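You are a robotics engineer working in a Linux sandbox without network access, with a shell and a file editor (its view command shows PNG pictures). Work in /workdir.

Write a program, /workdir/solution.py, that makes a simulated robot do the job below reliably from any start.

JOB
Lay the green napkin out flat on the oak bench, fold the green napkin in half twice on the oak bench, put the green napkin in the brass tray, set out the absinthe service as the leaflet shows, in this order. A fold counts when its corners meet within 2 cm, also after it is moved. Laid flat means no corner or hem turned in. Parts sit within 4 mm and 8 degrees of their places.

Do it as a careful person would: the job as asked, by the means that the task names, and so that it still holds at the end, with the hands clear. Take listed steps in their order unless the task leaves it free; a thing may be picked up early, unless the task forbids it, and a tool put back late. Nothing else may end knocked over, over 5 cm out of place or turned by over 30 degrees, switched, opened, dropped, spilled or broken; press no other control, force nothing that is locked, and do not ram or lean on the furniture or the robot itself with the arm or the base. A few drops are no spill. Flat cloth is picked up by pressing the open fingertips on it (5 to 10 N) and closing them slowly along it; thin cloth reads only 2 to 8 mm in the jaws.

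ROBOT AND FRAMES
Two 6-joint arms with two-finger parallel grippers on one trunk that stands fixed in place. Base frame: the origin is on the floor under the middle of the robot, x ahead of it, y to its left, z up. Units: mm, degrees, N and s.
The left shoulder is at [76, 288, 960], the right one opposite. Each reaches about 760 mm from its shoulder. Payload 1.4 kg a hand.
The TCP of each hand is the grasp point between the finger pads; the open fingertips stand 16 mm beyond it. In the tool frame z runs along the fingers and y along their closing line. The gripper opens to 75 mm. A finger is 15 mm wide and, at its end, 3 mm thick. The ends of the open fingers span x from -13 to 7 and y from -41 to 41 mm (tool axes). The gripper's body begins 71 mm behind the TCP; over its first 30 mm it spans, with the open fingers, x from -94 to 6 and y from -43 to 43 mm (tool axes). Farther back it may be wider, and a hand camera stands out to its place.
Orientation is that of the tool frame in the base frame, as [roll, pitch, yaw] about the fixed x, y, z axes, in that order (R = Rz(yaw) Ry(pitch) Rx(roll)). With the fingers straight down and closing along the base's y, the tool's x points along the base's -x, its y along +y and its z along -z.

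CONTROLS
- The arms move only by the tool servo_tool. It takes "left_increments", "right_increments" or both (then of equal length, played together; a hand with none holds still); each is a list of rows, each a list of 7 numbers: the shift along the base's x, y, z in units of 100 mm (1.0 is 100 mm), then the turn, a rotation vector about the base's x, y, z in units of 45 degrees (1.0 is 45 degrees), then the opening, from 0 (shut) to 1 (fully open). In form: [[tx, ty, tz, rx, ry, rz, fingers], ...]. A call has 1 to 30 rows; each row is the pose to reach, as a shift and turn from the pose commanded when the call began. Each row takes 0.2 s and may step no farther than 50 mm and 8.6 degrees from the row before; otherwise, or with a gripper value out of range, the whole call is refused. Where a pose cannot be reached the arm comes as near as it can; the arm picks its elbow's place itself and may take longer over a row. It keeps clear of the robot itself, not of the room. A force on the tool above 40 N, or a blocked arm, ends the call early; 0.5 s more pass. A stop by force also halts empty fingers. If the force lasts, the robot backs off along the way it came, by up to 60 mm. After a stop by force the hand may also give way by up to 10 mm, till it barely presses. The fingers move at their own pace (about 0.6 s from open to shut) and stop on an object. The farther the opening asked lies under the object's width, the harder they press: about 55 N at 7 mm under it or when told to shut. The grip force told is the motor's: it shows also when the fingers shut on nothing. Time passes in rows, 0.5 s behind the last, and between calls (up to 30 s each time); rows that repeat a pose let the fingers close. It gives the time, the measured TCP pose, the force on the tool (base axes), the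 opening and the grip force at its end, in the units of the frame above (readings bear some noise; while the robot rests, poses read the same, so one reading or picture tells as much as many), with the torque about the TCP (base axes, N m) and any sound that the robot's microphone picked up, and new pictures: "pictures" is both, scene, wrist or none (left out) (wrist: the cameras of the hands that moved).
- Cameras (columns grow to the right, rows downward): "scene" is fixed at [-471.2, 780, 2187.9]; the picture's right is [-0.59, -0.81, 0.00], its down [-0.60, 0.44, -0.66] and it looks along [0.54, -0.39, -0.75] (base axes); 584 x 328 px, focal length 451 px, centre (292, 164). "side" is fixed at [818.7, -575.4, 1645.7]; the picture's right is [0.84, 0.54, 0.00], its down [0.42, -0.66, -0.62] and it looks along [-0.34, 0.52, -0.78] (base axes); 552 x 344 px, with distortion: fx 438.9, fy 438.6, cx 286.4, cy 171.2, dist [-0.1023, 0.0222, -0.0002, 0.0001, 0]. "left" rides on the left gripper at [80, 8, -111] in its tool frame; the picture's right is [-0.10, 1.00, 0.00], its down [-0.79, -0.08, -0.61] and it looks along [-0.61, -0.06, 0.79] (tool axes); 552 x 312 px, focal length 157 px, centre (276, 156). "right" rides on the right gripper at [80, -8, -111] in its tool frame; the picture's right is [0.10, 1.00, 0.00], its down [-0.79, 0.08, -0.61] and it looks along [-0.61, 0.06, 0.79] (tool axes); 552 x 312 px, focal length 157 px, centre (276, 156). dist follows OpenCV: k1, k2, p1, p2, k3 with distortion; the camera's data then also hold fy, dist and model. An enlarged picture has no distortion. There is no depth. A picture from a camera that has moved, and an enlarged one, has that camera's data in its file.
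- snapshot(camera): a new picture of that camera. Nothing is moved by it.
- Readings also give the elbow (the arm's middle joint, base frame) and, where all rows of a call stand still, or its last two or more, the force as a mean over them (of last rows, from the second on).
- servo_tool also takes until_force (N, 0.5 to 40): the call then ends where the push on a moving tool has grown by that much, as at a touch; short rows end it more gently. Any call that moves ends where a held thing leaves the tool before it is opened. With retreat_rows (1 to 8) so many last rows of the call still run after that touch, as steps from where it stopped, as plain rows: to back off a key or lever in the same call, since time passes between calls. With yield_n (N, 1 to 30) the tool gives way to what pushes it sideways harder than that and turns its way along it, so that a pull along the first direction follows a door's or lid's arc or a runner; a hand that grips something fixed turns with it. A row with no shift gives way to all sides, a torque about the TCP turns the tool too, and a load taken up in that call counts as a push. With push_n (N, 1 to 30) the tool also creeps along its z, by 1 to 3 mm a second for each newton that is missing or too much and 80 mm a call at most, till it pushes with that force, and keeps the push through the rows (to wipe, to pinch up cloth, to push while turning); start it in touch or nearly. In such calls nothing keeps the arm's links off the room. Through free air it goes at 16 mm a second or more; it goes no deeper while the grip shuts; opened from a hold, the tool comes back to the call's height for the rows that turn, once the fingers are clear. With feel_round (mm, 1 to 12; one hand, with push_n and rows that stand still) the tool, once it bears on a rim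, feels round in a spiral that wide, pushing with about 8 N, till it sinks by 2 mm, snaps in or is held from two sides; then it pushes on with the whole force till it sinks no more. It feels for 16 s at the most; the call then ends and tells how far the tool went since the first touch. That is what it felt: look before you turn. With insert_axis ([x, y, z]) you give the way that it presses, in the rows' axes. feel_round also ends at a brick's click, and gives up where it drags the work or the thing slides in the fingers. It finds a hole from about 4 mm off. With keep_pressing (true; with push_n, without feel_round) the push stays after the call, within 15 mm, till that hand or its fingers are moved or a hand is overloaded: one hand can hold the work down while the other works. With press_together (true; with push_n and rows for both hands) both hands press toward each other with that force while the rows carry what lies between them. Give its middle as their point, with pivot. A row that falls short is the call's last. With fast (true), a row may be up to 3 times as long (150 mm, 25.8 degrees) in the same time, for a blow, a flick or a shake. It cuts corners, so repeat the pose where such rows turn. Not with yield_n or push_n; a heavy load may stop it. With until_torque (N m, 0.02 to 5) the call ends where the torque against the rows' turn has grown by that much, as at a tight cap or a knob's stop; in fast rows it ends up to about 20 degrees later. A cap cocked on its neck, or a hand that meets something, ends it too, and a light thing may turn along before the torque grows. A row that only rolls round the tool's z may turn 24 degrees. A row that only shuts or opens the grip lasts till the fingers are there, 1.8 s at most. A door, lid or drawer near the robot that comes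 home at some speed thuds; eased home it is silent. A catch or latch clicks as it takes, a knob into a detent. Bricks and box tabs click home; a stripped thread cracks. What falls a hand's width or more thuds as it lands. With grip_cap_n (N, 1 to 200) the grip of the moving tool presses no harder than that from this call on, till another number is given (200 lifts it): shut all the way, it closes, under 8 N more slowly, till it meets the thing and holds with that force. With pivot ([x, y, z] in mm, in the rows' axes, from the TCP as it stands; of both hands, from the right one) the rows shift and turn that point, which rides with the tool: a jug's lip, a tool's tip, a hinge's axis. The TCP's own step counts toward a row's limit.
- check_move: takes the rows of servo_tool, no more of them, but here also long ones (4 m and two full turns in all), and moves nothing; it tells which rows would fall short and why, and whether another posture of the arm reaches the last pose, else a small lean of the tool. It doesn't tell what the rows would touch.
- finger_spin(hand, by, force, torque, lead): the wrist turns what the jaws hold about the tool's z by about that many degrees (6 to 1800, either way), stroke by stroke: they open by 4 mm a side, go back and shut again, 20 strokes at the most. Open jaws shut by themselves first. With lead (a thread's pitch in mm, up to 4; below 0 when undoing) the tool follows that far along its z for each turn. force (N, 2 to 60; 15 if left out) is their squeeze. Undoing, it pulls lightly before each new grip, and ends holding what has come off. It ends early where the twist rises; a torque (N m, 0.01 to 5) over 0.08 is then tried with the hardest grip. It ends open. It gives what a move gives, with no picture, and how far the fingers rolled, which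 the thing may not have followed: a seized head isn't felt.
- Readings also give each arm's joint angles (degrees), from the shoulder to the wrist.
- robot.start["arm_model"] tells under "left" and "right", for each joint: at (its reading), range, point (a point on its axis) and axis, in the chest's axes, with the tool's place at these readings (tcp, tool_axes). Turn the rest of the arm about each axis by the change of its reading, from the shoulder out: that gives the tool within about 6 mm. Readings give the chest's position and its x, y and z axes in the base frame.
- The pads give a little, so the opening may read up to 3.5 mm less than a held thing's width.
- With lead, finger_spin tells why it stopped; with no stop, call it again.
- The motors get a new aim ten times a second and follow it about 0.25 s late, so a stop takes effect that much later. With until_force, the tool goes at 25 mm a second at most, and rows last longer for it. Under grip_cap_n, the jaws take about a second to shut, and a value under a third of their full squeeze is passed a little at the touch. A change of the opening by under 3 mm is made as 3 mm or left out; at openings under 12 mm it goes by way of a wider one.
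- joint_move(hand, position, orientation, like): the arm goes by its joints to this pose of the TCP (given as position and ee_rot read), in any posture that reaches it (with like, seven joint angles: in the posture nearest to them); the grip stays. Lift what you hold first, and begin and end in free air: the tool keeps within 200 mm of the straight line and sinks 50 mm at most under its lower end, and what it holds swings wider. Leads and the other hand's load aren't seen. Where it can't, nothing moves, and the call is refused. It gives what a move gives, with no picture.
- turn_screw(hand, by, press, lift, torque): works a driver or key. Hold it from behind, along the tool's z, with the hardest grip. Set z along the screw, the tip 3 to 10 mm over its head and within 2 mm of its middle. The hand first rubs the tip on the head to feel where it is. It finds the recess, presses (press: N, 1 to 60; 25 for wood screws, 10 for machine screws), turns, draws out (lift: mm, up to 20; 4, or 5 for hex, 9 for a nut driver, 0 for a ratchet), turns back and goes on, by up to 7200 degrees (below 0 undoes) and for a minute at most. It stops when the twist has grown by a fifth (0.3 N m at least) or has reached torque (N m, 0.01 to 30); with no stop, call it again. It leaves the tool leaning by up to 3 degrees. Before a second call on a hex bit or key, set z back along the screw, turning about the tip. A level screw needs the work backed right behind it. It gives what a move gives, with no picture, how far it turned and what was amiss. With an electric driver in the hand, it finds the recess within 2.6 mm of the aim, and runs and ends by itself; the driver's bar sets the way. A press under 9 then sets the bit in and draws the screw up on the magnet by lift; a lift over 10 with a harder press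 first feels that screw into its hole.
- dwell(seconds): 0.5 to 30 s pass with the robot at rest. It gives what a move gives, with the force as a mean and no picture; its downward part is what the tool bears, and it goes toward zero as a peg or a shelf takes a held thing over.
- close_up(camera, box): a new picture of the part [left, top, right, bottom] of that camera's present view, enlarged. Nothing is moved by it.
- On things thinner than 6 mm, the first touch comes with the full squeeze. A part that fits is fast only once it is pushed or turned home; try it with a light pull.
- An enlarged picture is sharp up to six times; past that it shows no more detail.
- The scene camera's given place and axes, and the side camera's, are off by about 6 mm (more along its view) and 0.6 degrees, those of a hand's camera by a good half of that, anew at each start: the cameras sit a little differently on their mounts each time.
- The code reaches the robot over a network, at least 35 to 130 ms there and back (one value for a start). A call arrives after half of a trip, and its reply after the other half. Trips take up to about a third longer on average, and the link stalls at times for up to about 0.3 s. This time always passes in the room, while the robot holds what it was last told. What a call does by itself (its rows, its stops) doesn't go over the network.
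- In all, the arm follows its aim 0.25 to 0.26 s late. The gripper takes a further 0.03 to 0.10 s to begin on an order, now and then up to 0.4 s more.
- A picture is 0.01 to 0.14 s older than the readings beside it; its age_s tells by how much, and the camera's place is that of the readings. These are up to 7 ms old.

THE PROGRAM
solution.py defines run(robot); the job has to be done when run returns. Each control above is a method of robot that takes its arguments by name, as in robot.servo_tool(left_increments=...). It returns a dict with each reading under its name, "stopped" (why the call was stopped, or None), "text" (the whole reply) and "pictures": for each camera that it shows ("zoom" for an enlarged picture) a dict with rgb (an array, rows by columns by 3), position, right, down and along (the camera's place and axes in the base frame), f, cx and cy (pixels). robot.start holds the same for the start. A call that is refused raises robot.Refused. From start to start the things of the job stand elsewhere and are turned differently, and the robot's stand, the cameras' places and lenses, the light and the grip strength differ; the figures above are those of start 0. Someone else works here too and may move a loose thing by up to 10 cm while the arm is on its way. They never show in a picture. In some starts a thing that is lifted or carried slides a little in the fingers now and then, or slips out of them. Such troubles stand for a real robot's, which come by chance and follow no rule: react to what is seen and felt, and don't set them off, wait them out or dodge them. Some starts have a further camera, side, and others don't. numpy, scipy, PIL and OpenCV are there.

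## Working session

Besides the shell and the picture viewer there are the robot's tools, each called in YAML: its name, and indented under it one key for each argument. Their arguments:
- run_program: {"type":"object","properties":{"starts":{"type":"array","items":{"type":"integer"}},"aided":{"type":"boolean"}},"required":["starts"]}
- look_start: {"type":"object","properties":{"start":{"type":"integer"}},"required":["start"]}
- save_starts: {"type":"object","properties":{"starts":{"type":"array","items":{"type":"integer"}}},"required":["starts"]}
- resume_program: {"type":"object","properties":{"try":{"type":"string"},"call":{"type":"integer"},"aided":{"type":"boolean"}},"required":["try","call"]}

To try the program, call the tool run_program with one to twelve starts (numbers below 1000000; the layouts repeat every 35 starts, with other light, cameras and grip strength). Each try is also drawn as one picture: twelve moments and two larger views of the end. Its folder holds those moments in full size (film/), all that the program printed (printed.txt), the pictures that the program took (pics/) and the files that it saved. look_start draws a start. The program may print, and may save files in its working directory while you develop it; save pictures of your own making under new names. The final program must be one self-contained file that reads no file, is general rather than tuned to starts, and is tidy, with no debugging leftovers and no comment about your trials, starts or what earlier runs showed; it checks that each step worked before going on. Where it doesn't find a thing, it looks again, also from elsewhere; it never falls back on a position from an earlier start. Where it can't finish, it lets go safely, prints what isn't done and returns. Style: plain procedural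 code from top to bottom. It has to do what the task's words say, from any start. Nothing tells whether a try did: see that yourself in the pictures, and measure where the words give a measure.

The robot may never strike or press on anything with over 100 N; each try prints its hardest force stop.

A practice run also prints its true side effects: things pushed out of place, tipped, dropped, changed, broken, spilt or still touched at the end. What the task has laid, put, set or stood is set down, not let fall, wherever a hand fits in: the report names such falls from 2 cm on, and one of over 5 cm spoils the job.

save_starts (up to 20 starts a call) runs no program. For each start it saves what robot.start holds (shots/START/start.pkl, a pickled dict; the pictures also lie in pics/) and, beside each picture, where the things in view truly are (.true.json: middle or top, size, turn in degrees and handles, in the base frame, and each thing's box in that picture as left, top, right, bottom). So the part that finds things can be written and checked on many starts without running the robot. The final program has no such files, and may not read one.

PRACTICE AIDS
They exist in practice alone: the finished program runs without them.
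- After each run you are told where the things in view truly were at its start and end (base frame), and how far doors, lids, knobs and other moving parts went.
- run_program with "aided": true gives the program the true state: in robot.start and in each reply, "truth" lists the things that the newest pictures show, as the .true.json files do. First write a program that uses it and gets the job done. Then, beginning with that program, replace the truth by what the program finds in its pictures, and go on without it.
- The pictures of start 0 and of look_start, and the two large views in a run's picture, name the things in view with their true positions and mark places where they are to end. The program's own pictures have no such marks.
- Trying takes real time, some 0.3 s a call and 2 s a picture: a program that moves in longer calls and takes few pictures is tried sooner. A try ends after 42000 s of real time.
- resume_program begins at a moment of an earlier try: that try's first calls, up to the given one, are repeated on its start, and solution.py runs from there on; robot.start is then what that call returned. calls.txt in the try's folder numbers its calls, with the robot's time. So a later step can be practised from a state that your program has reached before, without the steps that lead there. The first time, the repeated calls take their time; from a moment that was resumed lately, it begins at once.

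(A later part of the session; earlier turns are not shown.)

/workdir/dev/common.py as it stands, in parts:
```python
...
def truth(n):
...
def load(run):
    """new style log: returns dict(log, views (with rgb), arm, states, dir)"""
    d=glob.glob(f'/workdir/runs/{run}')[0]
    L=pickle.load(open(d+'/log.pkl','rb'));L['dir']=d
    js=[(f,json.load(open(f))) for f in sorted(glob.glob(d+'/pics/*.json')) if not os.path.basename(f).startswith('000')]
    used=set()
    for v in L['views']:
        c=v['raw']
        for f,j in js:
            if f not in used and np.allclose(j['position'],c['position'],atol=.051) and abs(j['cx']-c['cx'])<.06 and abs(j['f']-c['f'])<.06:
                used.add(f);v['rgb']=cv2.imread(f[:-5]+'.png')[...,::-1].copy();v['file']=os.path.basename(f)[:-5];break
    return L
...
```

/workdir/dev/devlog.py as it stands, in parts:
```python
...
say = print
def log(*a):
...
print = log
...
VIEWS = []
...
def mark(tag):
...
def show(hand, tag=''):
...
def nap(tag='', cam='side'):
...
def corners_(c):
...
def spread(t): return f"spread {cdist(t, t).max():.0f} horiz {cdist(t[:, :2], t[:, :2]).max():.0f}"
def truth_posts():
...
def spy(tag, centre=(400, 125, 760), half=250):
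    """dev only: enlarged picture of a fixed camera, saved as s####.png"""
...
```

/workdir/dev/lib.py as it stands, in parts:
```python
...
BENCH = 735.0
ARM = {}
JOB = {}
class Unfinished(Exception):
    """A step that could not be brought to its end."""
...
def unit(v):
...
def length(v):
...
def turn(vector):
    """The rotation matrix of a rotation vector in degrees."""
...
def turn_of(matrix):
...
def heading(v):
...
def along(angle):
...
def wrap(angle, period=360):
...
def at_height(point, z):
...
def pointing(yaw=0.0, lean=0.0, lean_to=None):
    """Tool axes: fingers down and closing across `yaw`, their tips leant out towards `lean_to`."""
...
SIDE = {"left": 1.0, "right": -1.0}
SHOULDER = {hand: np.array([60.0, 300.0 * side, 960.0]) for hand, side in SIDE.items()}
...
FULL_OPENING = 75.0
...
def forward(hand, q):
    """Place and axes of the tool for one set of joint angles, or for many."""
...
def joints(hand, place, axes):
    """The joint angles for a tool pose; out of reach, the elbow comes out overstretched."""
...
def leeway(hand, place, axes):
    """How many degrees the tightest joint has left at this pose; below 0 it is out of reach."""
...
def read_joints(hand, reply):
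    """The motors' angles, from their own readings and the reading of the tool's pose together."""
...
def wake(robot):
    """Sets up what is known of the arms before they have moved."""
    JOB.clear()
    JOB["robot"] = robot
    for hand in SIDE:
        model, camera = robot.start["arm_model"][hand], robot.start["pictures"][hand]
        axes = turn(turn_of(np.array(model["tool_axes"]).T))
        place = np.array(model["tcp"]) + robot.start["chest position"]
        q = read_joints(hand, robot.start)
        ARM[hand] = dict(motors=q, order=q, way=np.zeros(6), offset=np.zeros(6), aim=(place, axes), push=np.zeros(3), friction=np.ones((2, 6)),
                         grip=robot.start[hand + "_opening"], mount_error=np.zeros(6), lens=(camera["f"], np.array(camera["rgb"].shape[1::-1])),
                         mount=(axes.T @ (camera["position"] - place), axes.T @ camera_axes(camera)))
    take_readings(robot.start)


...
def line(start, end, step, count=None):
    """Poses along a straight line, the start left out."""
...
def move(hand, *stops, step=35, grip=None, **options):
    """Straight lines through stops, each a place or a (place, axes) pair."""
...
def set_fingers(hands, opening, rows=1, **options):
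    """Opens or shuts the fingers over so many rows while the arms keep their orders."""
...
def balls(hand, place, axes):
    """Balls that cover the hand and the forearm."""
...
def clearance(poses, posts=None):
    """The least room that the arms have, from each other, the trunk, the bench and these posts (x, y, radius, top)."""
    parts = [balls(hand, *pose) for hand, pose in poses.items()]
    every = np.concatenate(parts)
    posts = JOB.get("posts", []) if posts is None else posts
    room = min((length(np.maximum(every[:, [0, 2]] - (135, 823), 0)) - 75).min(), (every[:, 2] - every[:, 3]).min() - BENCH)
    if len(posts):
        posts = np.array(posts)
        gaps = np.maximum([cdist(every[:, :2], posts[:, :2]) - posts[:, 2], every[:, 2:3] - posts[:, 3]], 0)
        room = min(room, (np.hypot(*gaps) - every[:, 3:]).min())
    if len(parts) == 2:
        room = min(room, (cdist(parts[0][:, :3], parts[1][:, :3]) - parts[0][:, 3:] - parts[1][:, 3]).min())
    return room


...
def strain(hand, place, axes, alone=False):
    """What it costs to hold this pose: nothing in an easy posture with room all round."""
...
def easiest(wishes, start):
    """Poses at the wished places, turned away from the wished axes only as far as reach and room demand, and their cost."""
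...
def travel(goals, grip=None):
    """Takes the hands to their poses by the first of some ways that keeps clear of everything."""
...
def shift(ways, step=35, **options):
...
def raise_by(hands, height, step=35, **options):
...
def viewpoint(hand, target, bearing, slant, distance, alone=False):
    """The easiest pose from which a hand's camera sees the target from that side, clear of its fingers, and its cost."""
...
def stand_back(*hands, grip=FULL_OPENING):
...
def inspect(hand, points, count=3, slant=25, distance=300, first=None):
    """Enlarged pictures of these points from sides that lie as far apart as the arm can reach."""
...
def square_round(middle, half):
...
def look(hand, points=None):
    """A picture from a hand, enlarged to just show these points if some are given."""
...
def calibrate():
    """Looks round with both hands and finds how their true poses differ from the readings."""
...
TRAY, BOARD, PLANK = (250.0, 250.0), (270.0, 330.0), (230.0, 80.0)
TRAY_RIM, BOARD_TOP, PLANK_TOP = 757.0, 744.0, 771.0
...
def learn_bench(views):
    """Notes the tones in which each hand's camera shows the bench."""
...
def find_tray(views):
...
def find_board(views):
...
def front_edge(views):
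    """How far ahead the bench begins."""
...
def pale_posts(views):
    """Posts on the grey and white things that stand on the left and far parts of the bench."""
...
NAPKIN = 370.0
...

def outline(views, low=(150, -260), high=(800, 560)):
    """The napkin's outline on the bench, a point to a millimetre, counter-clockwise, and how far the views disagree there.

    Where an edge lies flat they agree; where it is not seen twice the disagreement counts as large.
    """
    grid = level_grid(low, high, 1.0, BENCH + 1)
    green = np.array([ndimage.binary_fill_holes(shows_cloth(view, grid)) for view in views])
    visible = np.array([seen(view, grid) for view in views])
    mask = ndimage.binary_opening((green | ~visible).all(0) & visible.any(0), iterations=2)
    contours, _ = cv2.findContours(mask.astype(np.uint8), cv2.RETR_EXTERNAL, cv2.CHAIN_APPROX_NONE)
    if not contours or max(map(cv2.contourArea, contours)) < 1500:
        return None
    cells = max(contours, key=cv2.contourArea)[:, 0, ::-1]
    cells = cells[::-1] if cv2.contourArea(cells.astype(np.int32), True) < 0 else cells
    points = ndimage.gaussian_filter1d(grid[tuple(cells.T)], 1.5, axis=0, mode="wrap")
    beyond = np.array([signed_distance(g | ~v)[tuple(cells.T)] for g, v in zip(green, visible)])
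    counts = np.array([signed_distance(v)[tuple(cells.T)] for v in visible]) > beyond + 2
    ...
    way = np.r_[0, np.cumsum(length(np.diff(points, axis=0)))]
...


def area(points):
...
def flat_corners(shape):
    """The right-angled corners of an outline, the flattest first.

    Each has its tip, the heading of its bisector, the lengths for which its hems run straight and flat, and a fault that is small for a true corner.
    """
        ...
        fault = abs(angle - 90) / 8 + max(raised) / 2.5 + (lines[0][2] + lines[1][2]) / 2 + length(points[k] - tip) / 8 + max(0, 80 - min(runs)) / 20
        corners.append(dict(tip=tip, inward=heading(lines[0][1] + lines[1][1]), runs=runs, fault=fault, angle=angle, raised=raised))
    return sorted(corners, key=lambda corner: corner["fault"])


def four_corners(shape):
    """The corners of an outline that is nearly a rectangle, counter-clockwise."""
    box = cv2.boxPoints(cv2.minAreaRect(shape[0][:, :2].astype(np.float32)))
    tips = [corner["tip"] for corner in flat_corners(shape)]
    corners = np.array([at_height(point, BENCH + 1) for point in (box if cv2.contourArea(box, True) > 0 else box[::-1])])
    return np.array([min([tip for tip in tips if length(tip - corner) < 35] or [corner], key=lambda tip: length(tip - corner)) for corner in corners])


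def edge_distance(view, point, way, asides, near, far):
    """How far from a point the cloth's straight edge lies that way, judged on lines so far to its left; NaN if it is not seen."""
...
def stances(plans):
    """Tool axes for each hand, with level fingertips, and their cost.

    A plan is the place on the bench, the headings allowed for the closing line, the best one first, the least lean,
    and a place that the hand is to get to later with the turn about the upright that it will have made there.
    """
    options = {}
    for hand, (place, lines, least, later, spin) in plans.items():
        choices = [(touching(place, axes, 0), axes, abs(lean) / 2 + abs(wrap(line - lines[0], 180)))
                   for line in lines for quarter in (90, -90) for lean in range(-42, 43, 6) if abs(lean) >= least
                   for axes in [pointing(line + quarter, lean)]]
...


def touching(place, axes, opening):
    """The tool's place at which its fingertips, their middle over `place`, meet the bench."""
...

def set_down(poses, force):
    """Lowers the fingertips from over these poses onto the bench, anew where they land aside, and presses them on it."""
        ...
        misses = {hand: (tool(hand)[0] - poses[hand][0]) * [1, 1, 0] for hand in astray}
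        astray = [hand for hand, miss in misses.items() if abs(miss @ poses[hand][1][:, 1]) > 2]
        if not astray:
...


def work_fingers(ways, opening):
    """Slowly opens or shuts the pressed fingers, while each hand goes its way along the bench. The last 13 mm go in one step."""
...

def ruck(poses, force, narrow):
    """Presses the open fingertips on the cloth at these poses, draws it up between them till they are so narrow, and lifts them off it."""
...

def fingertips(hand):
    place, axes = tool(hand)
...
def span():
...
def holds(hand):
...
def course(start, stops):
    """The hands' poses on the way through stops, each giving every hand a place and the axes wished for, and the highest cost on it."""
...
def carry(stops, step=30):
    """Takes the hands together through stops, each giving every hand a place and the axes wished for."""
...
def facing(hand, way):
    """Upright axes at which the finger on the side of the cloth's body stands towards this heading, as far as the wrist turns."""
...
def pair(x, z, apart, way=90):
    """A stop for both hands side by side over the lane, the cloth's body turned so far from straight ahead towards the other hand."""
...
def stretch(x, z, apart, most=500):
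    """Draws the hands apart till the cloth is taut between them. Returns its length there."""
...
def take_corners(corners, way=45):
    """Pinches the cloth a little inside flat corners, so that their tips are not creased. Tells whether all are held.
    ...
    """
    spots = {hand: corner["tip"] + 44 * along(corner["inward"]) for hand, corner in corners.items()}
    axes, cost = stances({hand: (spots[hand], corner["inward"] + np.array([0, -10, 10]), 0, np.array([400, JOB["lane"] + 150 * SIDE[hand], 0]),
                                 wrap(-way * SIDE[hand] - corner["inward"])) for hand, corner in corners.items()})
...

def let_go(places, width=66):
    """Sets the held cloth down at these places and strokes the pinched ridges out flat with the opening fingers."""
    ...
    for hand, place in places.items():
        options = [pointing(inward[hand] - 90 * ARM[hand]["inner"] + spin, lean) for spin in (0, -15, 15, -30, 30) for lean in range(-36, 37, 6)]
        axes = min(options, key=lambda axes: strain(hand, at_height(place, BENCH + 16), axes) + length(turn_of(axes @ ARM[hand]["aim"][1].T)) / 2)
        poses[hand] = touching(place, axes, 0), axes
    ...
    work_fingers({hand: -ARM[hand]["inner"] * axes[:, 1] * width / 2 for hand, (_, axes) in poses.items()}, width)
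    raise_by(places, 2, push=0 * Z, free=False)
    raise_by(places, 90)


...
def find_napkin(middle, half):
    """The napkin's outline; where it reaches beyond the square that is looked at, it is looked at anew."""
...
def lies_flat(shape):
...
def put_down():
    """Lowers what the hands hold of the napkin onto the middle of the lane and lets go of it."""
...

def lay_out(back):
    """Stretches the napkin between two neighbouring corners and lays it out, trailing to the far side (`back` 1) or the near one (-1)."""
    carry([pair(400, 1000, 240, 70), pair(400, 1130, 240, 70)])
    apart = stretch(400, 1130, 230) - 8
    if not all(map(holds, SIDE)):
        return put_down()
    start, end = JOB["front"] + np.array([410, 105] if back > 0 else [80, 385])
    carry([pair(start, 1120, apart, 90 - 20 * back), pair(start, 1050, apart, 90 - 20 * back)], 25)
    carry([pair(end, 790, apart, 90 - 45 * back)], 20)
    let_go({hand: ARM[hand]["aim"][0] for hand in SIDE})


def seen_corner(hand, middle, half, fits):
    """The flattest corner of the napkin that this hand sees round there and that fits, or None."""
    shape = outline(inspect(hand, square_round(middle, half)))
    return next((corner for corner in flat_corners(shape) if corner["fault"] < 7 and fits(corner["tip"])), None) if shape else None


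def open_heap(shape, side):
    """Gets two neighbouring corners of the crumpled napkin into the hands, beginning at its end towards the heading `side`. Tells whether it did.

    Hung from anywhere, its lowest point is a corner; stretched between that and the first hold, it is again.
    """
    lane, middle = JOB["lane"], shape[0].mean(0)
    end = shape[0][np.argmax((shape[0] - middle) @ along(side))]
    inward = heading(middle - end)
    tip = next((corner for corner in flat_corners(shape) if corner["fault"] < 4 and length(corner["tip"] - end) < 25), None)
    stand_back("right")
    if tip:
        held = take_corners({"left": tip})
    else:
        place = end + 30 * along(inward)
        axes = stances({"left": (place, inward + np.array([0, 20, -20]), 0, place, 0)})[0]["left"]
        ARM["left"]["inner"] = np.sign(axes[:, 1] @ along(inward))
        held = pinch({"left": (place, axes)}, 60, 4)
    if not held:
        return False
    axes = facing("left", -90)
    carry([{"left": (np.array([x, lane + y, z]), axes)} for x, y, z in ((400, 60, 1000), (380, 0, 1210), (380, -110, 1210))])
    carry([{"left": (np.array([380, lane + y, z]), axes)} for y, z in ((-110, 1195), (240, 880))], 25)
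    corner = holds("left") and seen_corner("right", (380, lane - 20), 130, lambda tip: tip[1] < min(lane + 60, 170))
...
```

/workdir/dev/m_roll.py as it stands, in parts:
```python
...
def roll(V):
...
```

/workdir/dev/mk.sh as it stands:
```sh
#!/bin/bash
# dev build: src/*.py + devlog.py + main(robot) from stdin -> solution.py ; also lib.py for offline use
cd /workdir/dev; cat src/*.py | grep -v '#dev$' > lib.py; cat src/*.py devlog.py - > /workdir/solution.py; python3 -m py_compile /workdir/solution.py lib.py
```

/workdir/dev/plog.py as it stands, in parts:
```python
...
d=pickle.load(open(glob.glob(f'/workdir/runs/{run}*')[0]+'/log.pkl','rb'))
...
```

```bash
cd /workdir/dev; cat > t24.py <<'E'
from lib import *
import pickle,glob,re
np.set_printoptions(precision=0,suppress=True,linewidth=190)
for f in sorted(glob.glob('/workdir/runs/0[2-9]*/log.pkl')):
    try: d=pickle.load(open(f,'rb'))
    except Exception: continue
    if not isinstance(d,dict): continue
    ARM.update(d['arm'])
    for i,(name,kw,r,p) in enumerate(d['log']):
        txt=(r.get('stopped') or '')+' '.join(x for x in r.get('text','').split('\n') if 'out of reach' in x)
        if name=='servo_tool' and 'body' in txt:
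            h='left' if 'left' in txt else 'right'
            q=read_joints(h,r)+ARM[h]['offset']; P,R=forward(h,q); B=balls(h,P,R); g=length(np.maximum(B[:,[0,2]]-(135,823),0))-75
            print(f[14:26],i,h,P,'z',R[:,2]*100,'x',R[:,0]*100,q,'room',g.min().round(),g.argmin(),B[g.argmin()],r[h+'_opening'],txt[:110])
E
python3 t24.py; python3 plog.py 075_start35 left 160 171
```

```text
032_start0/l 14 left [253. 243. 755.] z [   1.    0. -100.] x [-99.  17.  -0.] [ 15.  20. 142.  18.  90.   6.] room -15.0 4 [169. 256. 872.  30.] 0.0 left hand out of reach, approached as far as the arm can: row 6 (row 6: the arm would meet the robot's body; s
075_start35/ 170 left [268. 270. 755.] z [   4.   -3. -100.] x [51. 86. -0.] [  19.   11.  155.   11.   89. -101.] room -9.0 5 [199. 220. 840.  22.] 66.1 stopped in row 3 (left hand): the arm was blocked (arm near the robot's body); the commanded pose is now the m
075_start36/ 148 left [279. 267. 754.] z [   5.   -3. -100.] x [51. 86. -0.] [  19.   13.  153.   11.   89. -101.] room 1.0 5 [209. 217. 840.  22.] 65.9 left hand out of reach, approached as far as the arm can: row 2 (row 2: the arm would meet the robot's body; s
075_start36/ 262 right [302. -42. 762.] z [ 23.  23. -95.] x [ 52. -85.  -8.] [ 55.  27. 130.   5.  93. -67.] room 9.0 11 [217. -10. 841.  22.] 54.8 right hand out of reach, approached as far as the arm can: row 11 (row 11: the arm would meet the robot's body
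075_start36/ 278 right [133.   4. 911.] z [ 52. -41. -75.] x [84. 39. 38.] [ 98.  34.  93.  86. 117. -91.] room 7.0 10 [108.  32. 905.  18.] 74.7 right hand out of reach, approached as far as the arm can: row 2 (row 2: the arm would meet the robot's body; 
161 6 [290.1 257.2 774.7] aim [287.  260.3 773. ] tilt 1.16 y->-30 F [0.1, -0.9, 0.3] T [-0.05, -0.02, 0.03] op 1.7 54.9 
162 6 [289.8 257.8 767.1] aim [287.  260.3 766. ] tilt 1.01 y->-30 F [0.4, -0.5, 0.4] T [-0.02, -0.03, 0.0] op 1.7 55.3 
163 8 [291.5 258.3 755.6] aim [287.  260.3 754. ] tilt 1.30 y->-30 F [0.4, -0.6, 1.1] T [-0.04, -0.02, 0.04] op 1.7 54.8 
164 6 [290.7 259.8 768. ] aim [285.4 261.6 766. ] tilt 1.37 y->-30 F [-0.5, -1.4, -2.9] T [-0.04, -0.03, 0.0] op 1.7 54.7 
165 8 [291.3 259.8 756.2] aim [285.4 261.6 754. ] tilt 1.47 y->-30 F [-0.2, -0.9, 1.1] T [-0.03, 0.0, -0.01] op 1.7 55.3 
166 6 [291.2 259.3 768.7] aim [283.9 261.8 766. ] tilt 1.70 y->-30 F [0.4, -1.7, -1.5] T [-0.02, -0.08, -0.05] op 1.7 55.0 
167 8 [289.3 259.9 756.4] aim [283.9 261.8 754. ] tilt 1.54 y->-30 F [-0.6, -0.8, 0.8] T [-0.07, -0.05, -0.05] op 1.7 55.3 
168 6 [288.6 259.6 752.4] aim [283.9 261.8 751. ] tilt 1.60 y->-30 F [-0.3, -0.6, 6.9] T [-0.01, -0.04, -0.03] op 1.7 54.6 
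169 16 [270.8 269.5 754.6] aim [283.9 261.8 751. ] tilt 3.47 y->-31 F [1.6, -2.2, 3.2] T [0.08, 0.13, 0.1] op 65.9 0.1 
170 6 [268.3 269.7 754.5] aim [255.3 278.3 753. ] tilt 2.93 y->-31 F [-0.3, -1.2, 0.2] T [0.0, 0.02, -0.02] op 66.1 0.0 stopped in row 3 (left hand): the arm was blocked (arm near the robot's body); the commanded pose is now the measured one
171 8 [269.5 269.1 844.3] aim [266.4 270.2 843.7] tilt 3.38 y->-31 F [0.3, 0.4, -1.7] T [-0.01, 0.02, 0.0] op 66.1 0.0 
```

```bash
cd /workdir/dev; cat m_col.py; df -h /workdir | tail -1; free -m | head -2; nproc
```

```text
PARTS = ['reservoir glass', 'small carafe', 'absinthe miniature', 'dripper bowl', 'absinthe sugar cube', 'carafe stopper', 'stirrer', 'walnut serving plank']
def box_of(t):
    c = np.array(t['centre']); r = max(t['size']) / 2 + 20 if t.get('tilt', 0) > 45 else max(t['size'][:2]) / 2 + 20
    if t['size'][0] > 200: return np.array([c + i * 125 * along(t['yaw']) + j * 55 * along(t['yaw'] + 90) for i in (-1, 1) for j in (-1, 1)])
    return np.array([[c[0] + i * r, c[1] + j * r, z] for i in (-1, 1) for j in (-1, 1) for z in t['foot_top_z']])
def main(robot):
    wake(robot); views, fit = calibrate(); print('fit', fit); JOB['posts'] = truth_posts(); mark('cal')
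    for v, w in zip(views, VIEWS): w['play'] = v['play']
    T = robot.truth; print(sorted(T)); print(T.get('wash basket'))
    stand_back('left', 'right'); b = np.array(T['absinthe board']['centre']); b[2] = 760
    home = heading(SHOULDER['right'] - b)
    for target, side, slant, dist in [(b, -80, 28, 380), (b, -20, 35, 380), (b, 50, 35, 380), (b, 110, 28, 380), (b + [0, 0, 0], 0, 3, 400), (np.array(T['walnut serving plank']['centre']), 0, 12, 300)]:
        pose, cost = viewpoint('right', target, home + side, slant, dist); print(side, round(cost))
        travel({'right': pose}, FULL_OPENING); look('right'); look('right', square_round(b, 190))
        for name in PARTS if dist > 300 else PARTS[-1:]:
            look('right', box_of(T[name])); VIEWS[-1]['part'] = name
    stand_back('right'); t = np.array((T.get('brass tray') or {}).get('centre') or T['linen tray']['top'])
    inspect('left', square_round(t, 190), 2, 20, 400); look('left')
    travel({'left': viewpoint('left', np.array([800, 350, 870.]), 180, 65, 380)[0]}); look('left', np.array([[x, y, z] for x, z in ((700, 735), (900, 1000)) for y in (150, 520)]))
    stand_back('left'); mark('end')
/dev/vda        252G  1.8G   80G   3% /
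               total        used        free      shared  buff/cache   available
Mem:            3984         279        3606          13         318        3705
2
```

```bash
cd /workdir/dev; cp -r src src_old8; python3 - <<'E'
import re
p='src/10_arm.py'; s=open(p).read()
s=s.replace("(135, 823), 0)) - 75).min()","(135, 823), 0)) - 83).min()"); open(p,'w').write(s)

p='src/25_see_cloth.py'; s=open(p).read()
s=s.replace('''def outline(views, low=(150, -260), high=(800, 560)):''','''def outline(views, low=(150, -260), high=(800, 700)):''')
s=s.replace('''def four_corners(shape):
    """The corners of an outline that is nearly a rectangle, counter-clockwise."""
    box = cv2.boxPoints(cv2.minAreaRect(shape[0][:, :2].astype(np.float32)))
    tips = [corner["tip"] for corner in flat_corners(shape)]
    corners = np.array([at_height(point, BENCH + 1) for point in (box if cv2.contourArea(box, True) > 0 else box[::-1])])
    return np.array([min([tip for tip in tips if length(tip - corner) < 35] or [corner], key=lambda tip: length(tip - corner)) for corner in corners])
''','''def corner_at(shape, point):
    """The flat corner at this point of an outline, or else the blunt end that stands for it."""
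    near = shape[0][length(shape[0] - point) < 110]
    inward = heading(near.mean(0) - point)
    blunt = dict(tip=point + 8 * along(inward), inward=inward, fault=10)
    return next((corner for corner in flat_corners(shape) if corner["fault"] < 10 and length(corner["tip"] - point) < 30), blunt)


def bounding_corners(shape):
    """The corners of the least rectangle round an outline, counter-clockwise."""
    box = cv2.boxPoints(cv2.minAreaRect(shape[0][:, :2].astype(np.float32)))
    return np.array([at_height(point, BENCH + 1) for point in (box if cv2.contourArea(box, True) > 0 else box[::-1])])


def four_corners(shape):
    """The corners of an outline that is nearly a rectangle, counter-clockwise."""
    tips = [corner["tip"] for corner in flat_corners(shape)]
    return np.array([min([tip for tip in tips if length(tip - corner) < 35] or [corner], key=lambda tip: length(tip - corner))
                     for corner in bounding_corners(shape)])
''')
s=s.replace('runs=runs, fault=fault, angle=angle, raised=raised))','fault=fault))').replace("Each has its tip, the heading of its bisector, the lengths for which its hems run straight and flat, and a fault that is small for a true corner.","Each has its tip, the heading of its bisector, and a fault that is small for a true corner.")
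open(p,'w').write(s)

p='src/30_cloth.py'; s=open(p).read()
s=s.replace('def set_down(poses, force):','def set_down(poses, force, within=6):').replace('poses[hand][1][:, 1]) > 2]','poses[hand][1][:, 1]) > within]')
a=s.index('def ruck('); b=s.index('def fingertips(')
s=s[:a]+'''def ruck(poses, force, within=6):
    """Presses the open fingertips on the cloth at these poses and draws it up between them."""
    set_down(poses, force, within)
    work_fingers({hand: 0 * Z for hand in poses}, 15)


def ease_off(hands, height):
    raise_by(hands, 2, push=0 * Z, free=False)
    raise_by(hands, height - 2, free=False)


def grip_ruck(hands):
    """Lifts the fingertips off the bench and grips the cloth between them, gently at first, then hard."""
    ease_off(hands, 4)
    for cap in (6, 20, 200):
        set_fingers(list(hands), 0, grip_cap_n=cap)
    raise_by(hands, 8, free=False)


def pinch(grips, width=50, force=3):
    """Pinches up the cloth with one hand or both. A grip is the place between the open fingertips and the tool's axes."""
    poses = {hand: (touching(place, axes, width), axes) for hand, (place, axes) in grips.items()}
    travel({hand: (place + 100 * Z, axes) for hand, (place, axes) in poses.items()}, grip=width)
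    for extra in (0, 3):
        ruck(poses, force + extra)
        grip_ruck(poses)
        poses = {hand: pose for hand, pose in poses.items() if not holds(hand)}
        if not poses:
            break
        set_fingers(list(poses), width)
    raise_by(grips, 20, free=False)
    return not poses


'''+s[b:]
s=s.replace('corner["tip"] + 44 * along','corner["tip"] + 50 * along').replace('def let_go(places, width=66)','def let_go(places, width=70)')
s=s.replace('''        axes = min(options, key=lambda axes: strain(hand, at_height(place, BENCH + 16), axes) + length(turn_of(axes @ ARM[hand]["aim"][1].T)) / 2)''',
'''        end = at_height(place, BENCH + 16) - width / 2 * along(inward[hand])
        axes = min(options, key=lambda axes: strain(hand, end, axes) + length(turn_of(axes @ ARM[hand]["aim"][1].T)) / 2)''')
s=s.replace('''    raise_by(places, 2, push=0 * Z, free=False)
    raise_by(places, 90)
''','''    ease_off(places, 90)
''')
a=s.index('def lay_out(')
s=s[:a]+'''def lay_out(back):
    """Stretches the napkin between two neighbouring corners and lays it out, trailing to the far side (`back` 1) or the near one (-1).

    Its hem meets the bench at a shallow slope, so that it is swept out and not tucked under.
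    """
    carry([pair(400, 1000, 240, 70), pair(400, 1130, 240, 70)])
    apart = stretch(400, 1130, 230) - 6
    spy(f'taut {apart:.0f}', (400, JOB['lane'], 900), 330)  #dev
    if not all(map(holds, SIDE)):
        return put_down()
    start = max(JOB["front"] + 450, 622) if back > 0 else max(JOB["front"] + 20, 225)
    carry([pair(start - back * way, z, apart, 90 - back * spin) for way, z, spin in ((0, 1110, 20), (15, 1075, 20), (115, 1032, 25), (345, 790, 45))], 22)
    spy('laid', (420, JOB['lane'], 760), 290)  #dev
    let_go({hand: ARM[hand]["aim"][0] for hand in SIDE})


def trailing_corner(hand, middle, half, way, fits):
    """The corner of the napkin that this hand sees round there and whose tip fits, else its end that way; None if there is neither."""
    shape = outline(inspect(hand, square_round(middle, half)))
    if shape is None:
        return None
    log('   corners', [(c['tip'][:2].round().tolist(), round(c['inward']), round(float(c['fault']), 1)) for c in flat_corners(shape)[:4]])  #dev
    ends = sorted((point for point, gap in zip(*shape) if gap < 20 and fits(point)), key=lambda point: -point @ along(way))
    options = [corner for corner in flat_corners(shape) if corner["fault"] < 7 and fits(corner["tip"])] + [corner_at(shape, end) for end in ends[:1]]
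    return options[0] if options else None


def open_heap(shape, side):
    """Gets two neighbouring corners of the crumpled napkin into the hands, beginning at its end towards the heading `side`. Tells whether it did.

    Hung from anywhere, its lowest point is a corner; stretched between that and the first hold, it is again.
    """
    lane, middle = JOB["lane"], shape[0].mean(0)
    end = shape[0][np.argmax((shape[0] - middle) @ along(side))]
    inward, corner = heading(middle - end), corner_at(shape, end)
    stand_back("right")
    if corner["fault"] < 4:
        held = take_corners({"left": corner})
    else:
        place = end + 34 * along(inward)
        axes = stances({"left": (place, inward + np.array([0, 20, -20]), place, 0)})[0]["left"]
        ARM["left"]["inner"] = np.sign(axes[:, 1] @ along(inward))
        held = pinch({"left": (place, axes)}, 60, 4)
    log('   first hold', round(float(corner['fault']), 1), held, ARM['left']['opening'])  #dev
    if not held:
        return False
    axes = facing("left", -90)
    carry([{"left": (np.array([x, lane + y, z]), axes)} for x, y, z in ((400, 60, 1000), (380, 0, 1210), (380, -130, 1210))])
    nap('hung')  #dev
    carry([{"left": (np.array([380, lane + y, z]), axes)} for y, z in ((-30, 1170), (250, 890))], 25)
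    spy('dragged', (400, lane + 50, 780), 290); mark('dragged')  #dev
    corner = holds("left") and trailing_corner("right", (380, lane - 30), 140, -90, lambda tip: tip[1] < min(lane + 40, 150))
    if not (corner and take_corners({"right": corner})):
        return False
    carry([pair(380, 1080, 280)])
    apart = stretch(380, 1080, 280) - 15
    nap(f'taut {apart:.0f}')  #dev
    if not all(map(holds, SIDE)):
        return False
    near = max(JOB["front"] + 80, 255)
    carry([pair(near + way, z, apart) for way, z in ((0, 1080), (10, 1025), (100, 985), (285, 790))], 25)
    set_fingers("left", 60)
    raise_by(["left"], 90)
    spy('triangle', (420, lane, 760), 290); mark('triangle')  #dev
    corner = trailing_corner("left", (near + 70, lane), 150, 180, lambda tip: tip[0] < near + 200 and 170 < length(tip - fingertips("right")) < 380)
    return bool(corner) and take_corners({"left": corner}) and holds("right")


def flat_pairs(shape):
    """Neighbouring corners for the two hands, each pair with the side to which the cloth lies from them and with its fault."""
    corners = [corner for corner in flat_corners(shape) if corner["fault"] < 5.5]
    if area(shape[0]) > 0.7 * NAPKIN ** 2:
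        for point in bounding_corners(shape):
            nearest = shape[0][np.argmin(length(shape[0] - point))]
            if length(nearest - point) < 60:
                corner = corner_at(shape, nearest)
                corners.append(dict(corner, fault=corner["fault"] + length(nearest - point) / 6))
    pairs = []
    for left, right in ((left, right) for left in corners for right in corners):
        hem = left["tip"] - right["tip"]
        back = np.sign(along(left["inward"])[0])
        if (length(hem) > 260 and abs(heading(hem) - 90) < 40 and abs(wrap(left["inward"] - heading(hem) + 180 - 45 * back)) < 30
                and abs(wrap(right["inward"] - heading(hem) + 45 * back)) < 30):
            pairs.append(({"left": left, "right": right}, back, max(left["fault"], right["fault"])))
    return pairs


def spread_napkin(middle, half):
    """Lays the napkin, which lies round there, out flat in the lane. Returns its outline."""
    shape, used = find_napkin(middle, half), []
    for side in (60, 90, 40, 110, 60, 90, 40, 110)[:JOB.get('passes', 8)]:
        if lies_flat(shape):
            return shape
        corners, back, _ = min(flat_pairs(shape), key=lambda option: option[2] + 4 * used.count(option[1]), default=(None, 1, 0))
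        used = used + [back] if corners else []
        log('== pass', side, 'pair' if corners else 'heap', back, _)  #dev
        if take_corners(corners, 90 - 45 * back) if corners else open_heap(shape, side):
            lay_out(back)
        else:
            put_down()
        t = spy('free', (420, JOB['lane'], 760), 290); corners_(t); mark('free'); say('pair' if corners else 'heap', back, JOB['robot'].truth['green napkin']['lies_open'], length(t - np.roll(t, 1, 0)).astype(int), end='; ')  #dev
        shape = find_napkin(np.array([max(JOB["front"] + 235, 400), JOB["lane"], BENCH]), 220)
    if not lies_flat(shape):
        raise Unfinished("the napkin does not lie flat")
    return shape
'''
s=s.replace('''    A plan is the place on the bench, the headings allowed for the closing line, the best one first, the least lean,
''','''    A plan is the place on the bench, the headings allowed for the closing line, the best one first,
''').replace('(place, lines, least, later, spin)','(place, lines, later, spin)').replace(' for lean in range(-42, 43, 6) if abs(lean) >= least',' for lean in range(-36, 37, 6)').replace('np.array([0, -10, 10]), 0, np.array','np.array([0, -10, 10]), np.array')
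open(p,'w').write(s)

p='src/10_arm.py'; s=open(p).read()
s=s.replace('grip=robot.start[hand + "_opening"], mount_error','grip=robot.start[hand + "_opening"], inner=-SIDE[hand], mount_error'); open(p,'w').write(s)
E
cat > src/35_fold.py <<'E'


# ---------------------------------------------------------------- folding

def crease_ends(corners, inside):
    """The spots for both hands, a little inside the middles of the napkin's left and right hems."""
    middles = (corners + np.roll(corners, 1, 0)) / 2
    first = np.argmax(middles[:, 1])
    way = unit(middles[first] - middles[first - 2])
    return {"left": middles[first] - inside * way, "right": middles[first - 2] + inside * way}


def hem_distances(hand, spot, across):
    """How far this hand's camera shows the far hem, the near hem and its own side's hem to be from a spot at the crease's end."""
    view, inward, asides = look(hand), -SIDE[hand] * across, np.arange(40, 130, 4)
    ends = [edge_distance(view, spot, way * np.cross(across, Z), -way * SIDE[hand] * asides, 100, 240) for way in (1, -1)]
    log('   hems', hand, np.round(ends, 1))  #dev
    return *ends, edge_distance(view, spot, -inward, np.r_[-asides, asides], -25, 50)


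def take_crease(corners):
    """Pinches the flat napkin at both ends of its middle line. Returns how much cloth hangs from each hand, or None if they have no hold."""
    inside = 16
    spots = crease_ends(corners, inside)
    across = unit(spots["left"] - spots["right"])
    ahead = np.cross(across, Z)
    axes = {hand: min((pointing(heading(across), lean) for lean in range(-30, 31, 6)),
                      key=lambda axes: strain(hand, at_height(spot + 8 * SIDE[hand] * across, BENCH + 12), axes, alone=True) + 100 * (1 + axes[2, 2]))
            for hand, spot in spots.items()}
    travel({hand: (at_height(spots[hand], BENCH + 85), axes[hand]) for hand in SIDE}, grip=50)
    t0 = nap('before')  #dev
    for hand, side in SIDE.items():
        far, near, edge = hem_distances(hand, spots[hand], across)
        if np.isnan(far + near + edge):
            return None
        spots[hand] = spots[hand] + (far - near) / 2 * ahead + (edge - inside) * side * across
    for width, force in ((50, 4), (46, 5)):
        set_fingers(list(SIDE), width)
        ruck({hand: (touching(spots[hand], axes[hand], width), axes[hand]) for hand in SIDE}, force, 2.5)
        hems = {hand: np.nan_to_num(hem_distances(hand, fingertips(hand), across)[:2], nan=168) for hand in SIDE}
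        log('   moved', ((nap('rucked') - t0) @ ahead).round()); say('ruck', [int(a - b) for a, b in hems.values()], end='; ')  #dev
        if width < 50 or max(abs(far - near) for far, near in hems.values()) < 12:
            break
        spots = {hand: fingertips(hand) + (far - near) / 2 * ahead for hand, (far, near) in hems.items()}
        ease_off(SIDE, 12)
    grip_ruck(SIDE)
    log('   moved', ((nap('pinched') - t0) @ ahead).round(), [ARM[h]['opening'] for h in SIDE]); mark('pinched')  #dev
    return {hand: hems[hand].mean() - 7 for hand in SIDE} if all(map(holds, SIDE)) else None


def trailing(crease, tilt):
    """Tool axes that close across a crease of this heading, their tips tilted towards its right."""
    return turn(-tilt * along(crease)) @ pointing(crease)


def lay_over(hanging):
    """The first fold: lifts the napkin by its middle line and lays both halves down together, their hems to the far side."""
    hang, half = np.mean(list(hanging.values())), span() / 2
    end = np.array([158 + NAPKIN - 206 + (164 - hang), JOB["lane"] + 15, BENCH + 16])
    lifted = {hand: (at_height(ARM[hand]["aim"][0], BENCH + 49 + hang), ARM[hand]["aim"][1]) for hand in SIDE}
    steps = (hang + 100, hang + 21, 0), (hang + 86, hang + 4, 0), (hang - 14, hang - 36, 10), (15, 20, 30), (0, 12, 30)
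    carry([lifted] + [{hand: (end + (ahead, side * half, height), trailing(90, tilt)) for hand, side in SIDE.items()} for ahead, height, tilt in steps], 20)


def leave_crease(hand):
    shift({hand: 6 * Z}, grip=46, free=False)
    shift({hand: 35 * Z - 40 * X}, 12, free=False)
    raise_by([hand], 80)


def roll_over(hanging):
    """The second fold: the left hand swings its end of the crease low round the middle and lays it on the other end.

    The free corners trail after it. Tells whether the hand kept its hold.
    """
    start, end = ARM["left"]["aim"][0], ARM["right"]["aim"][0] + (hanging["right"] - hanging["left"] - 4) * X
    middle = (start + ARM["right"]["aim"][0]) / 2 + (np.mean(list(hanging.values())) - 164) * X

    def stop(angle):
        height, tilt = np.interp(angle, [0, 25, 140, 180], [0, 40, 40, 4]), np.interp(angle, [0, 45], [30, -35])
        bearing, radius = (np.interp(angle, [0, 180], [measure(start - middle), measure(end - middle)]) for measure in (heading, length))
        return {"left": (middle + np.sqrt(radius ** 2 - height ** 2) * along(bearing) + height * Z, trailing(90 - angle, tilt))}

    carry([stop(angle) for angle in range(10, 61, 10)], 15)
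    leave_crease("right")
    stand_back("right")
    carry([stop(angle) for angle in range(70, 181, 10)], 15)
    held = holds("left")
    show('left', 'rolled'); mark('rolled')  #dev
    leave_crease("left")
    return held


def is_quarter(shape):
    """Tells whether this outline is that of the napkin folded twice with its corners together."""
    corners = bounding_corners(shape)
    sides, short = length(corners - np.roll(corners, 1, 0))[:2], cdist(corners, shape[0]).min(1)
    log('   quarter?', sides.round(), short.round(), round(area(shape[0]) / sides.prod(), 3)); say('box', sides.astype(int), int(short.max()), end='; ')  #dev
    return sides.min() > NAPKIN / 2 - 12 and sides.max() < NAPKIN / 2 + 20 and short.max() < 22


def fold_napkin(shape):
    """Folds the flat napkin in half twice. Returns its outline then, or None if that went wrong."""
    hanging = take_crease(four_corners(shape))
    if hanging:
        lay_over(hanging)
        t = spy('strip'); say('strip', length(t - np.roll(t, 1, 0)).astype(int), end='; '); JOB['hanging'] = hanging; mark('strip')  #dev
    if not (hanging and all(map(holds, SIDE)) and roll_over(hanging)):
        set_fingers(list(SIDE), 60)
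        raise_by(SIDE, 60)
        return None
    say('fold', spread(spy('quarter', (400, JOB['lane'] - 60, 750), 180)), end='; '); mark('quarter')  #dev
    shape = find_napkin(np.array([402, JOB["lane"] - 78, BENCH]), 130)
    return shape if is_quarter(shape) else None


# ---------------------------------------------------------------- the tray

def see_tray(near):
    """The tray's middle and heading, seen by the left hand from over this place, or from elsewhere."""
    for middle, half in ((near, 190), (near, 280), (np.array([400, 420, BENCH]), 330)):
        middle, yaw, score = find_tray(inspect("left", square_round(middle, half), 2, 18, 2.1 * half))
        log('   tray', middle.round(), yaw, round(score, 2))  #dev
        if score > 0.3:
            return middle, yaw
    raise Unfinished("the tray is not to be seen")


def rim_posts(middle, yaw):
    edge = np.linspace(-1, 1, 8)
    return [(*(middle + 120 * (i * along(yaw) + j * along(yaw + 90)))[:2], 8, TRAY_RIM) for i in edge for j in edge if max(abs(i), abs(j)) == 1]


def slide_tray(tray, goal):
    """Draws the tray along the bench to the goal, with the shut fingers hooked behind its wall. Returns where it then is."""
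    for _ in range(4):
        middle, yaw = tray
        way = (goal - middle) * [1, 1, 0]
        if length(way) < 20:
            break
        normal = along(yaw + 90 * round((heading(way) - yaw) / 90))
        wall = at_height(middle, 765) + 113 * normal + np.cross(Z, normal) * np.clip(113 * np.cross(normal, way)[2] / (normal @ way), -90, 90)
        axes = min((pointing(heading(normal) + spin, lean) for spin in (90, -90) for lean in (0, -12, 12, -24, 24)),
                   key=lambda axes: sum(strain("left", spot, axes) for spot in (wall, wall + way)) + 100 * (1 + axes[2, 2]))
        travel({"left": (wall - 13 * normal + 90 * Z, axes)}, grip=0)
        raise_by(["left"], -90, 20)
        move("left", wall + way + 9 * unit(way), step=12, free=False)
        show('left', 'slid')  #dev
        shift({"left": 8 * Z - 12 * unit(way)}, 10, free=False)
        raise_by(["left"], 90)
        tray = see_tray(goal)
    return tray


def parking_place(middle, yaw):
    """Where the tray is out of the lane and clear of the other things."""
    y = max(middle[1], JOB["lane"] + 228 + 120 * abs(along(yaw)).sum())
    posts = np.array(JOB["posts"])
    for x in np.arange(max(middle[0], JOB["front"] + 170), max(JOB["front"] + 110, 320), -10):
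        if (cdist(np.array(rim_posts(np.array([x, y, 0]), yaw))[:, :2], posts[:, :2]) - posts[:, 2]).min() > 15:
            break
    return np.array([x, y, TRAY_RIM])


def take_closed_corner(tip, inward):
    """Pins the folded napkin inside its closed corner with one finger and sweeps the corner up against it with the other."""
    width = 44
    spot = tip + (30 - width / 2) * along(inward)
    axes = turn(4 * along(inward - 90)) @ stances({"left": (spot, [inward], JOB["tray"][0], -20)})[0]["left"]
    pose = touching(spot, axes, 0) + 2 * Z, axes
    travel({"left": (pose[0] + 80 * Z, axes)}, grip=width)
    set_down({"left": pose}, 4, 3)
    work_fingers({"left": (width - 15) / 2 * along(inward)}, 15)
    grip_ruck(["left"])
    return holds("left")


def trailed(path, bearing):
    """The headings that the towed napkin's diagonal takes at the points of this path."""
    bearings = []
    for step in np.diff(path, axis=0):
        bearing += np.degrees(np.sin(np.radians(heading(step) - bearing)) * length(step) / 125)
        bearings.append(bearing)
    return np.array(bearings)


def tow(bearing, middle, yaw):
    """Draws the folded napkin, low and by the corner that the left hand holds, over the rim and square into the tray."""
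    place, axes = ARM["left"]["aim"]
    arrival = 105 + wrap(yaw + 45 - 105, 90)
    start, end = at_height(place, 0), at_height(middle, 0) + 103 * along(arrival)
    shares = np.linspace(0, 1, 25)[:, None]
    paths = [(1 - shares) ** 2 * start + 2 * shares * (1 - shares) * (end - 0.5 * length(end - start) * along(arrival + lead)) + shares ** 2 * end
             for lead in range(-60, 61, 2)]
    path = min(paths, key=lambda path: abs(trailed(path, bearing)[-1] - arrival))
    heights = np.interp(np.arange(1, 25), [0, 3, 20, 24], [16, 45, 45, 18])
    log('   tow', arrival, trailed(path, bearing)[::4].round(), path[::4, :2].round().tolist())  #dev
    carry([{"left": (at_height(point, BENCH + 16 + height), turn((now - bearing) * Z) @ axes)}
           for point, height, now in zip(path[1:], heights, trailed(path, bearing))][2::3], 14)
    return arrival


def put_in_tray(shape):
    """Takes the folded napkin into the tray and sees that it lies inside it."""
    bearing = 135
    for _ in range(4):
        stand_back("right")
        JOB["tray"] = middle, yaw = see_tray(JOB["tray"][0])
        corners = four_corners(shape)
        tip = corners[np.argmax(corners @ along(bearing))]
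        bearing = heading(tip - corners.mean(0))
        if take_closed_corner(tip, bearing + 180):
            mark('took')  #dev
            bearing = tow(bearing, middle, yaw)
        set_fingers("left", 40)
        shift({"left": 25 * Z + 10 * along(bearing)}, 12, free=False)
        raise_by(["left"], 90)
        say('tow', spread(spy('tray', middle, 180)), end='; '); mark('towed')  #dev
        near = fingertips("left") - 110 * along(bearing)
        shape = outline(inspect("left", square_round(near, 170), 2, 20, 380)) or find_napkin(np.array([400, JOB["lane"] + 100, BENCH]), 260)
        log('   in tray?', abs((shape[0] - middle) @ along(np.array([yaw, yaw + 90])).T).max(0).round()); is_quarter(shape)  #dev
        if abs((shape[0] - middle) @ along(np.array([yaw, yaw + 90])).T).max() < TRAY[0] / 2 + 3:
            return
    raise Unfinished("the napkin is not in the tray")
E
sed -i 's/end = np.array(\[158 + NAPKIN - 206 + (164 - hang), /end = np.array([486 - hang, /' src/35_fold.py
cat >> devlog.py <<'E'
_view_of2 = view_of
def view_of(hand, picture):
    v = _view_of2(hand, picture)
    if JOB.get('keep'): cv2.imwrite(f'v{len(VIEWS) - 1:04d}.png', v['rgb'][..., ::-1])
    return v
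E
python3 - <<'E'
s=open('/workdir/dev/common.py').read()
s=s.replace("""    for v in L['views']:
        c=v['raw']
""","""    for k,v in enumerate(L['views']):
        c=v['raw']
        if os.path.exists(f'{d}/v{k:04d}.png'): v['rgb']=cv2.imread(f'{d}/v{k:04d}.png')[...,::-1].copy(); v['file']=f'v{k:04d}'; continue
""")
open('/workdir/dev/common.py','w').write(s)
E
cat > m_cloth.py <<'E'
PARTS_ = ['reservoir glass', 'small carafe', 'absinthe miniature', 'dripper bowl', 'absinthe sugar cube', 'carafe stopper', 'stirrer', 'walnut serving plank']
def box_of(t):
    c = np.array(t['centre']); r = max(t['size']) / 2 + 20 if t.get('tilt', 0) > 45 else max(t['size'][:2]) / 2 + 20
    if t['size'][0] > 200: return np.array([c + i * 125 * along(t['yaw']) + j * 55 * along(t['yaw'] + 90) for i in (-1, 1) for j in (-1, 1)])
    return np.array([[c[0] + i * r, c[1] + j * r, z] for i in (-1, 1) for j in (-1, 1) for z in t['foot_top_z']])
def collect(robot):
    T = robot.truth; stand_back('left', 'right'); b = np.array(T['absinthe board']['centre']); b[2] = 760; home = heading(SHOULDER['right'] - b)
    for side, slant, dist in [(-80, 28, 380), (-20, 35, 380), (50, 35, 380), (0, 3, 400)]:
        travel({'right': viewpoint('right', b, home + side, slant, dist)[0]}, FULL_OPENING); look('right'); look('right', square_round(b, 190)); VIEWS[-1]['part'] = 'board'
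        for name in PARTS_: look('right', box_of(T[name])); VIEWS[-1]['part'] = name
    stand_back('right'); f = JOB['front']
    travel({'left': viewpoint('left', np.array([f + 613, 350, 870.]), 180, 65, 380)[0]}); look('left', np.array([[x + f, y, z] for x, z in ((513, 735), (713, 1000)) for y in (100, 560)])); VIEWS[-1]['part'] = 'leaflet'
def begin(robot):
    wake(robot); JOB['side'] = 'side' in robot.start['pictures']; JOB['fixed'] = robot.log[0][3]; JOB['keep'] = True
    views, fit = calibrate(); learn_bench(views)
    for v, w in zip(views, VIEWS): w['play'] = v['play']
    JOB['front'] = front_edge(views); board, yaw, _ = find_board(views); t = robot.truth['walnut serving plank']
    JOB['posts'] = truth_posts() + pale_posts(views)
    JOB['lane'] = max(board[1] + 135 + 238, t['centre'][1] + 115 + 205)
    JOB['heap'] = outline(views, high=(800, 500))[0].mean(0); JOB['tray'] = find_tray(views)[:2]
    log('fit', fit, JOB['front'], JOB['lane'], JOB['heap'], JOB['tray']); mark('cal')
def cloth(robot):
    stand_back('left', 'right'); JOB['home'] = see_tray(JOB['tray'][0]); goal = parking_place(*JOB['home']); log('goal', goal)
    JOB['tray'] = slide_tray(JOB['home'], goal); mark('parked')
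    JOB['shape'] = spread_napkin(JOB['heap'], 160); mark('flat'); say('FLAT', end='; ')
    rest_of_cloth()
def rest_of_cloth():
    shape = fold_napkin(JOB['shape'])
    if shape is None: return say('FOLD FAILED')
    put_in_tray(shape); slide_tray(see_tray(JOB['tray'][0]), JOB['home'][0]); stand_back('left'); say('home', spread(spy('home', JOB['home'][0], 180)))
def main(robot):
    begin(robot); collect(robot); JOB['keep'] = False; JOB['passes'] = 3
    if any(robot.truth[n]['foot_top_z'][0] < 738 and robot.truth[n]['centre'][1] > JOB['lane'] - 215 for n in PARTS_): return say('lane blocked')
    cloth(robot)
E
./mk.sh < m_cloth.py; cat > t25.py <<'E'
from lib import *
import pickle
d=pickle.load(open('/workdir/runs/075_start35/log.pkl','rb')); tag,arm,job=d['states'][172]; ARM.update(arm); JOB.update(job)
def desc(h, p, R): return f"{h} lean {np.degrees(np.arccos(-R[2,2])):.0f} q={joints(h,p,R).round()}"
for lane in (15,115,165):
 JOB['lane']=lane
 for inner in ((1,1),(-1,1),(1,-1),(-1,-1)):
  for h,i in zip(SIDE,inner): ARM[h]['inner']=i; ARM[h]['aim']=(np.array([400,lane+140*SIDE[h],1130.]),pointing(0))
  st=pair(400,1130,280,70); st,_=easiest(st,st)
  for h in SIDE: ARM[h]['aim']=st[h]
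  if inner!=(-1,1): continue
  for back,start in ((1,637),(1,687),(-1,225),(-1,257)):
    poses,c=course(st,[pair(start - back * way, z, 280, 90 - back * spin) for way, z, spin in ((0, 1110, 20), (15, 1075, 20), (115, 1032, 25), (345, 790, 45))])
    k=int(np.argmax([back*p['left'][0][0] for p in poses]))
    print(lane,inner,back,start,round(c,1),min(round(leeway(h,*p[h])) for p in poses for h in SIDE),min(round(clearance(p)) for p in poses),*[desc(h,*poses[k][h]) for h in SIDE])
E
python3 t25.py
```

```text
15 (-1, 1) 1 637 25989.2 -104 1 left lean 62 q=[11. 32. 56. 31. 89. 34.] right lean 63 q=[14. 33. 55. 30. 89. 37.]
15 (-1, 1) 1 687 23853.2 -100 15 left lean 72 q=[11. 37. 56. 16. 89. 33.] right lean 73 q=[13. 38. 55. 14. 89. 36.]
15 (-1, 1) -1 225 3.3 -59 16 left lean 25 q=[ 37. -17.  89.  83.  89.  17.] right lean 25 q=[ 42. -14.  87.  82.  88.  22.]
15 (-1, 1) -1 257 3.2 -59 30 left lean 24 q=[ 33. -11.  84.  83.  89.  13.] right lean 24 q=[38. -8. 82. 82. 89. 18.]
115 (-1, 1) 1 637 28729.1 -120 46 left lean 59 q=[ 1. 30. 55. 35. 86. 25.] right lean 73 q=[16. 40. 56. 13. 67. 59.]
115 (-1, 1) 1 687 26485.3 -116 44 left lean 69 q=[ 2. 35. 55. 20. 89. 24.] right lean 81 q=[21. 43. 55.  1. 89. 46.]
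115 (-1, 1) -1 225 3.7 -73 37 left lean 30 q=[ 17. -30.  97.  83.  91.  -3.] right lean 23 q=[54.  4. 71. 82. 88. 34.]
115 (-1, 1) -1 257 4.2 -73 27 left lean 26 q=[ 14. -21.  92.  83.  90.  -6.] right lean 24 q=[50.  8. 67. 82. 88. 30.]
165 (-1, 1) 1 637 31811.2 -131 46 left lean 59 q=[-2. 30. 56. 35. 89. 19.] right lean 74 q=[27. 40. 55. 11. 91. 49.]
165 (-1, 1) 1 687 29450.3 -126 57 left lean 69 q=[-2. 35. 56. 20. 90. 19.] right lean 88 q=[26. 47. 55. -9. 96. 45.]
165 (-1, 1) -1 225 4.8 -83 55 left lean 31 q=[  5. -32.  98.  83.  92. -16.] right lean 24 q=[58. 13. 62. 82. 88. 39.]
165 (-1, 1) -1 257 5.4 -83 51 left lean 27 q=[  3. -23.  93.  83.  91. -17.] right lean 25 q=[54. 16. 57. 82. 88. 35.]
```

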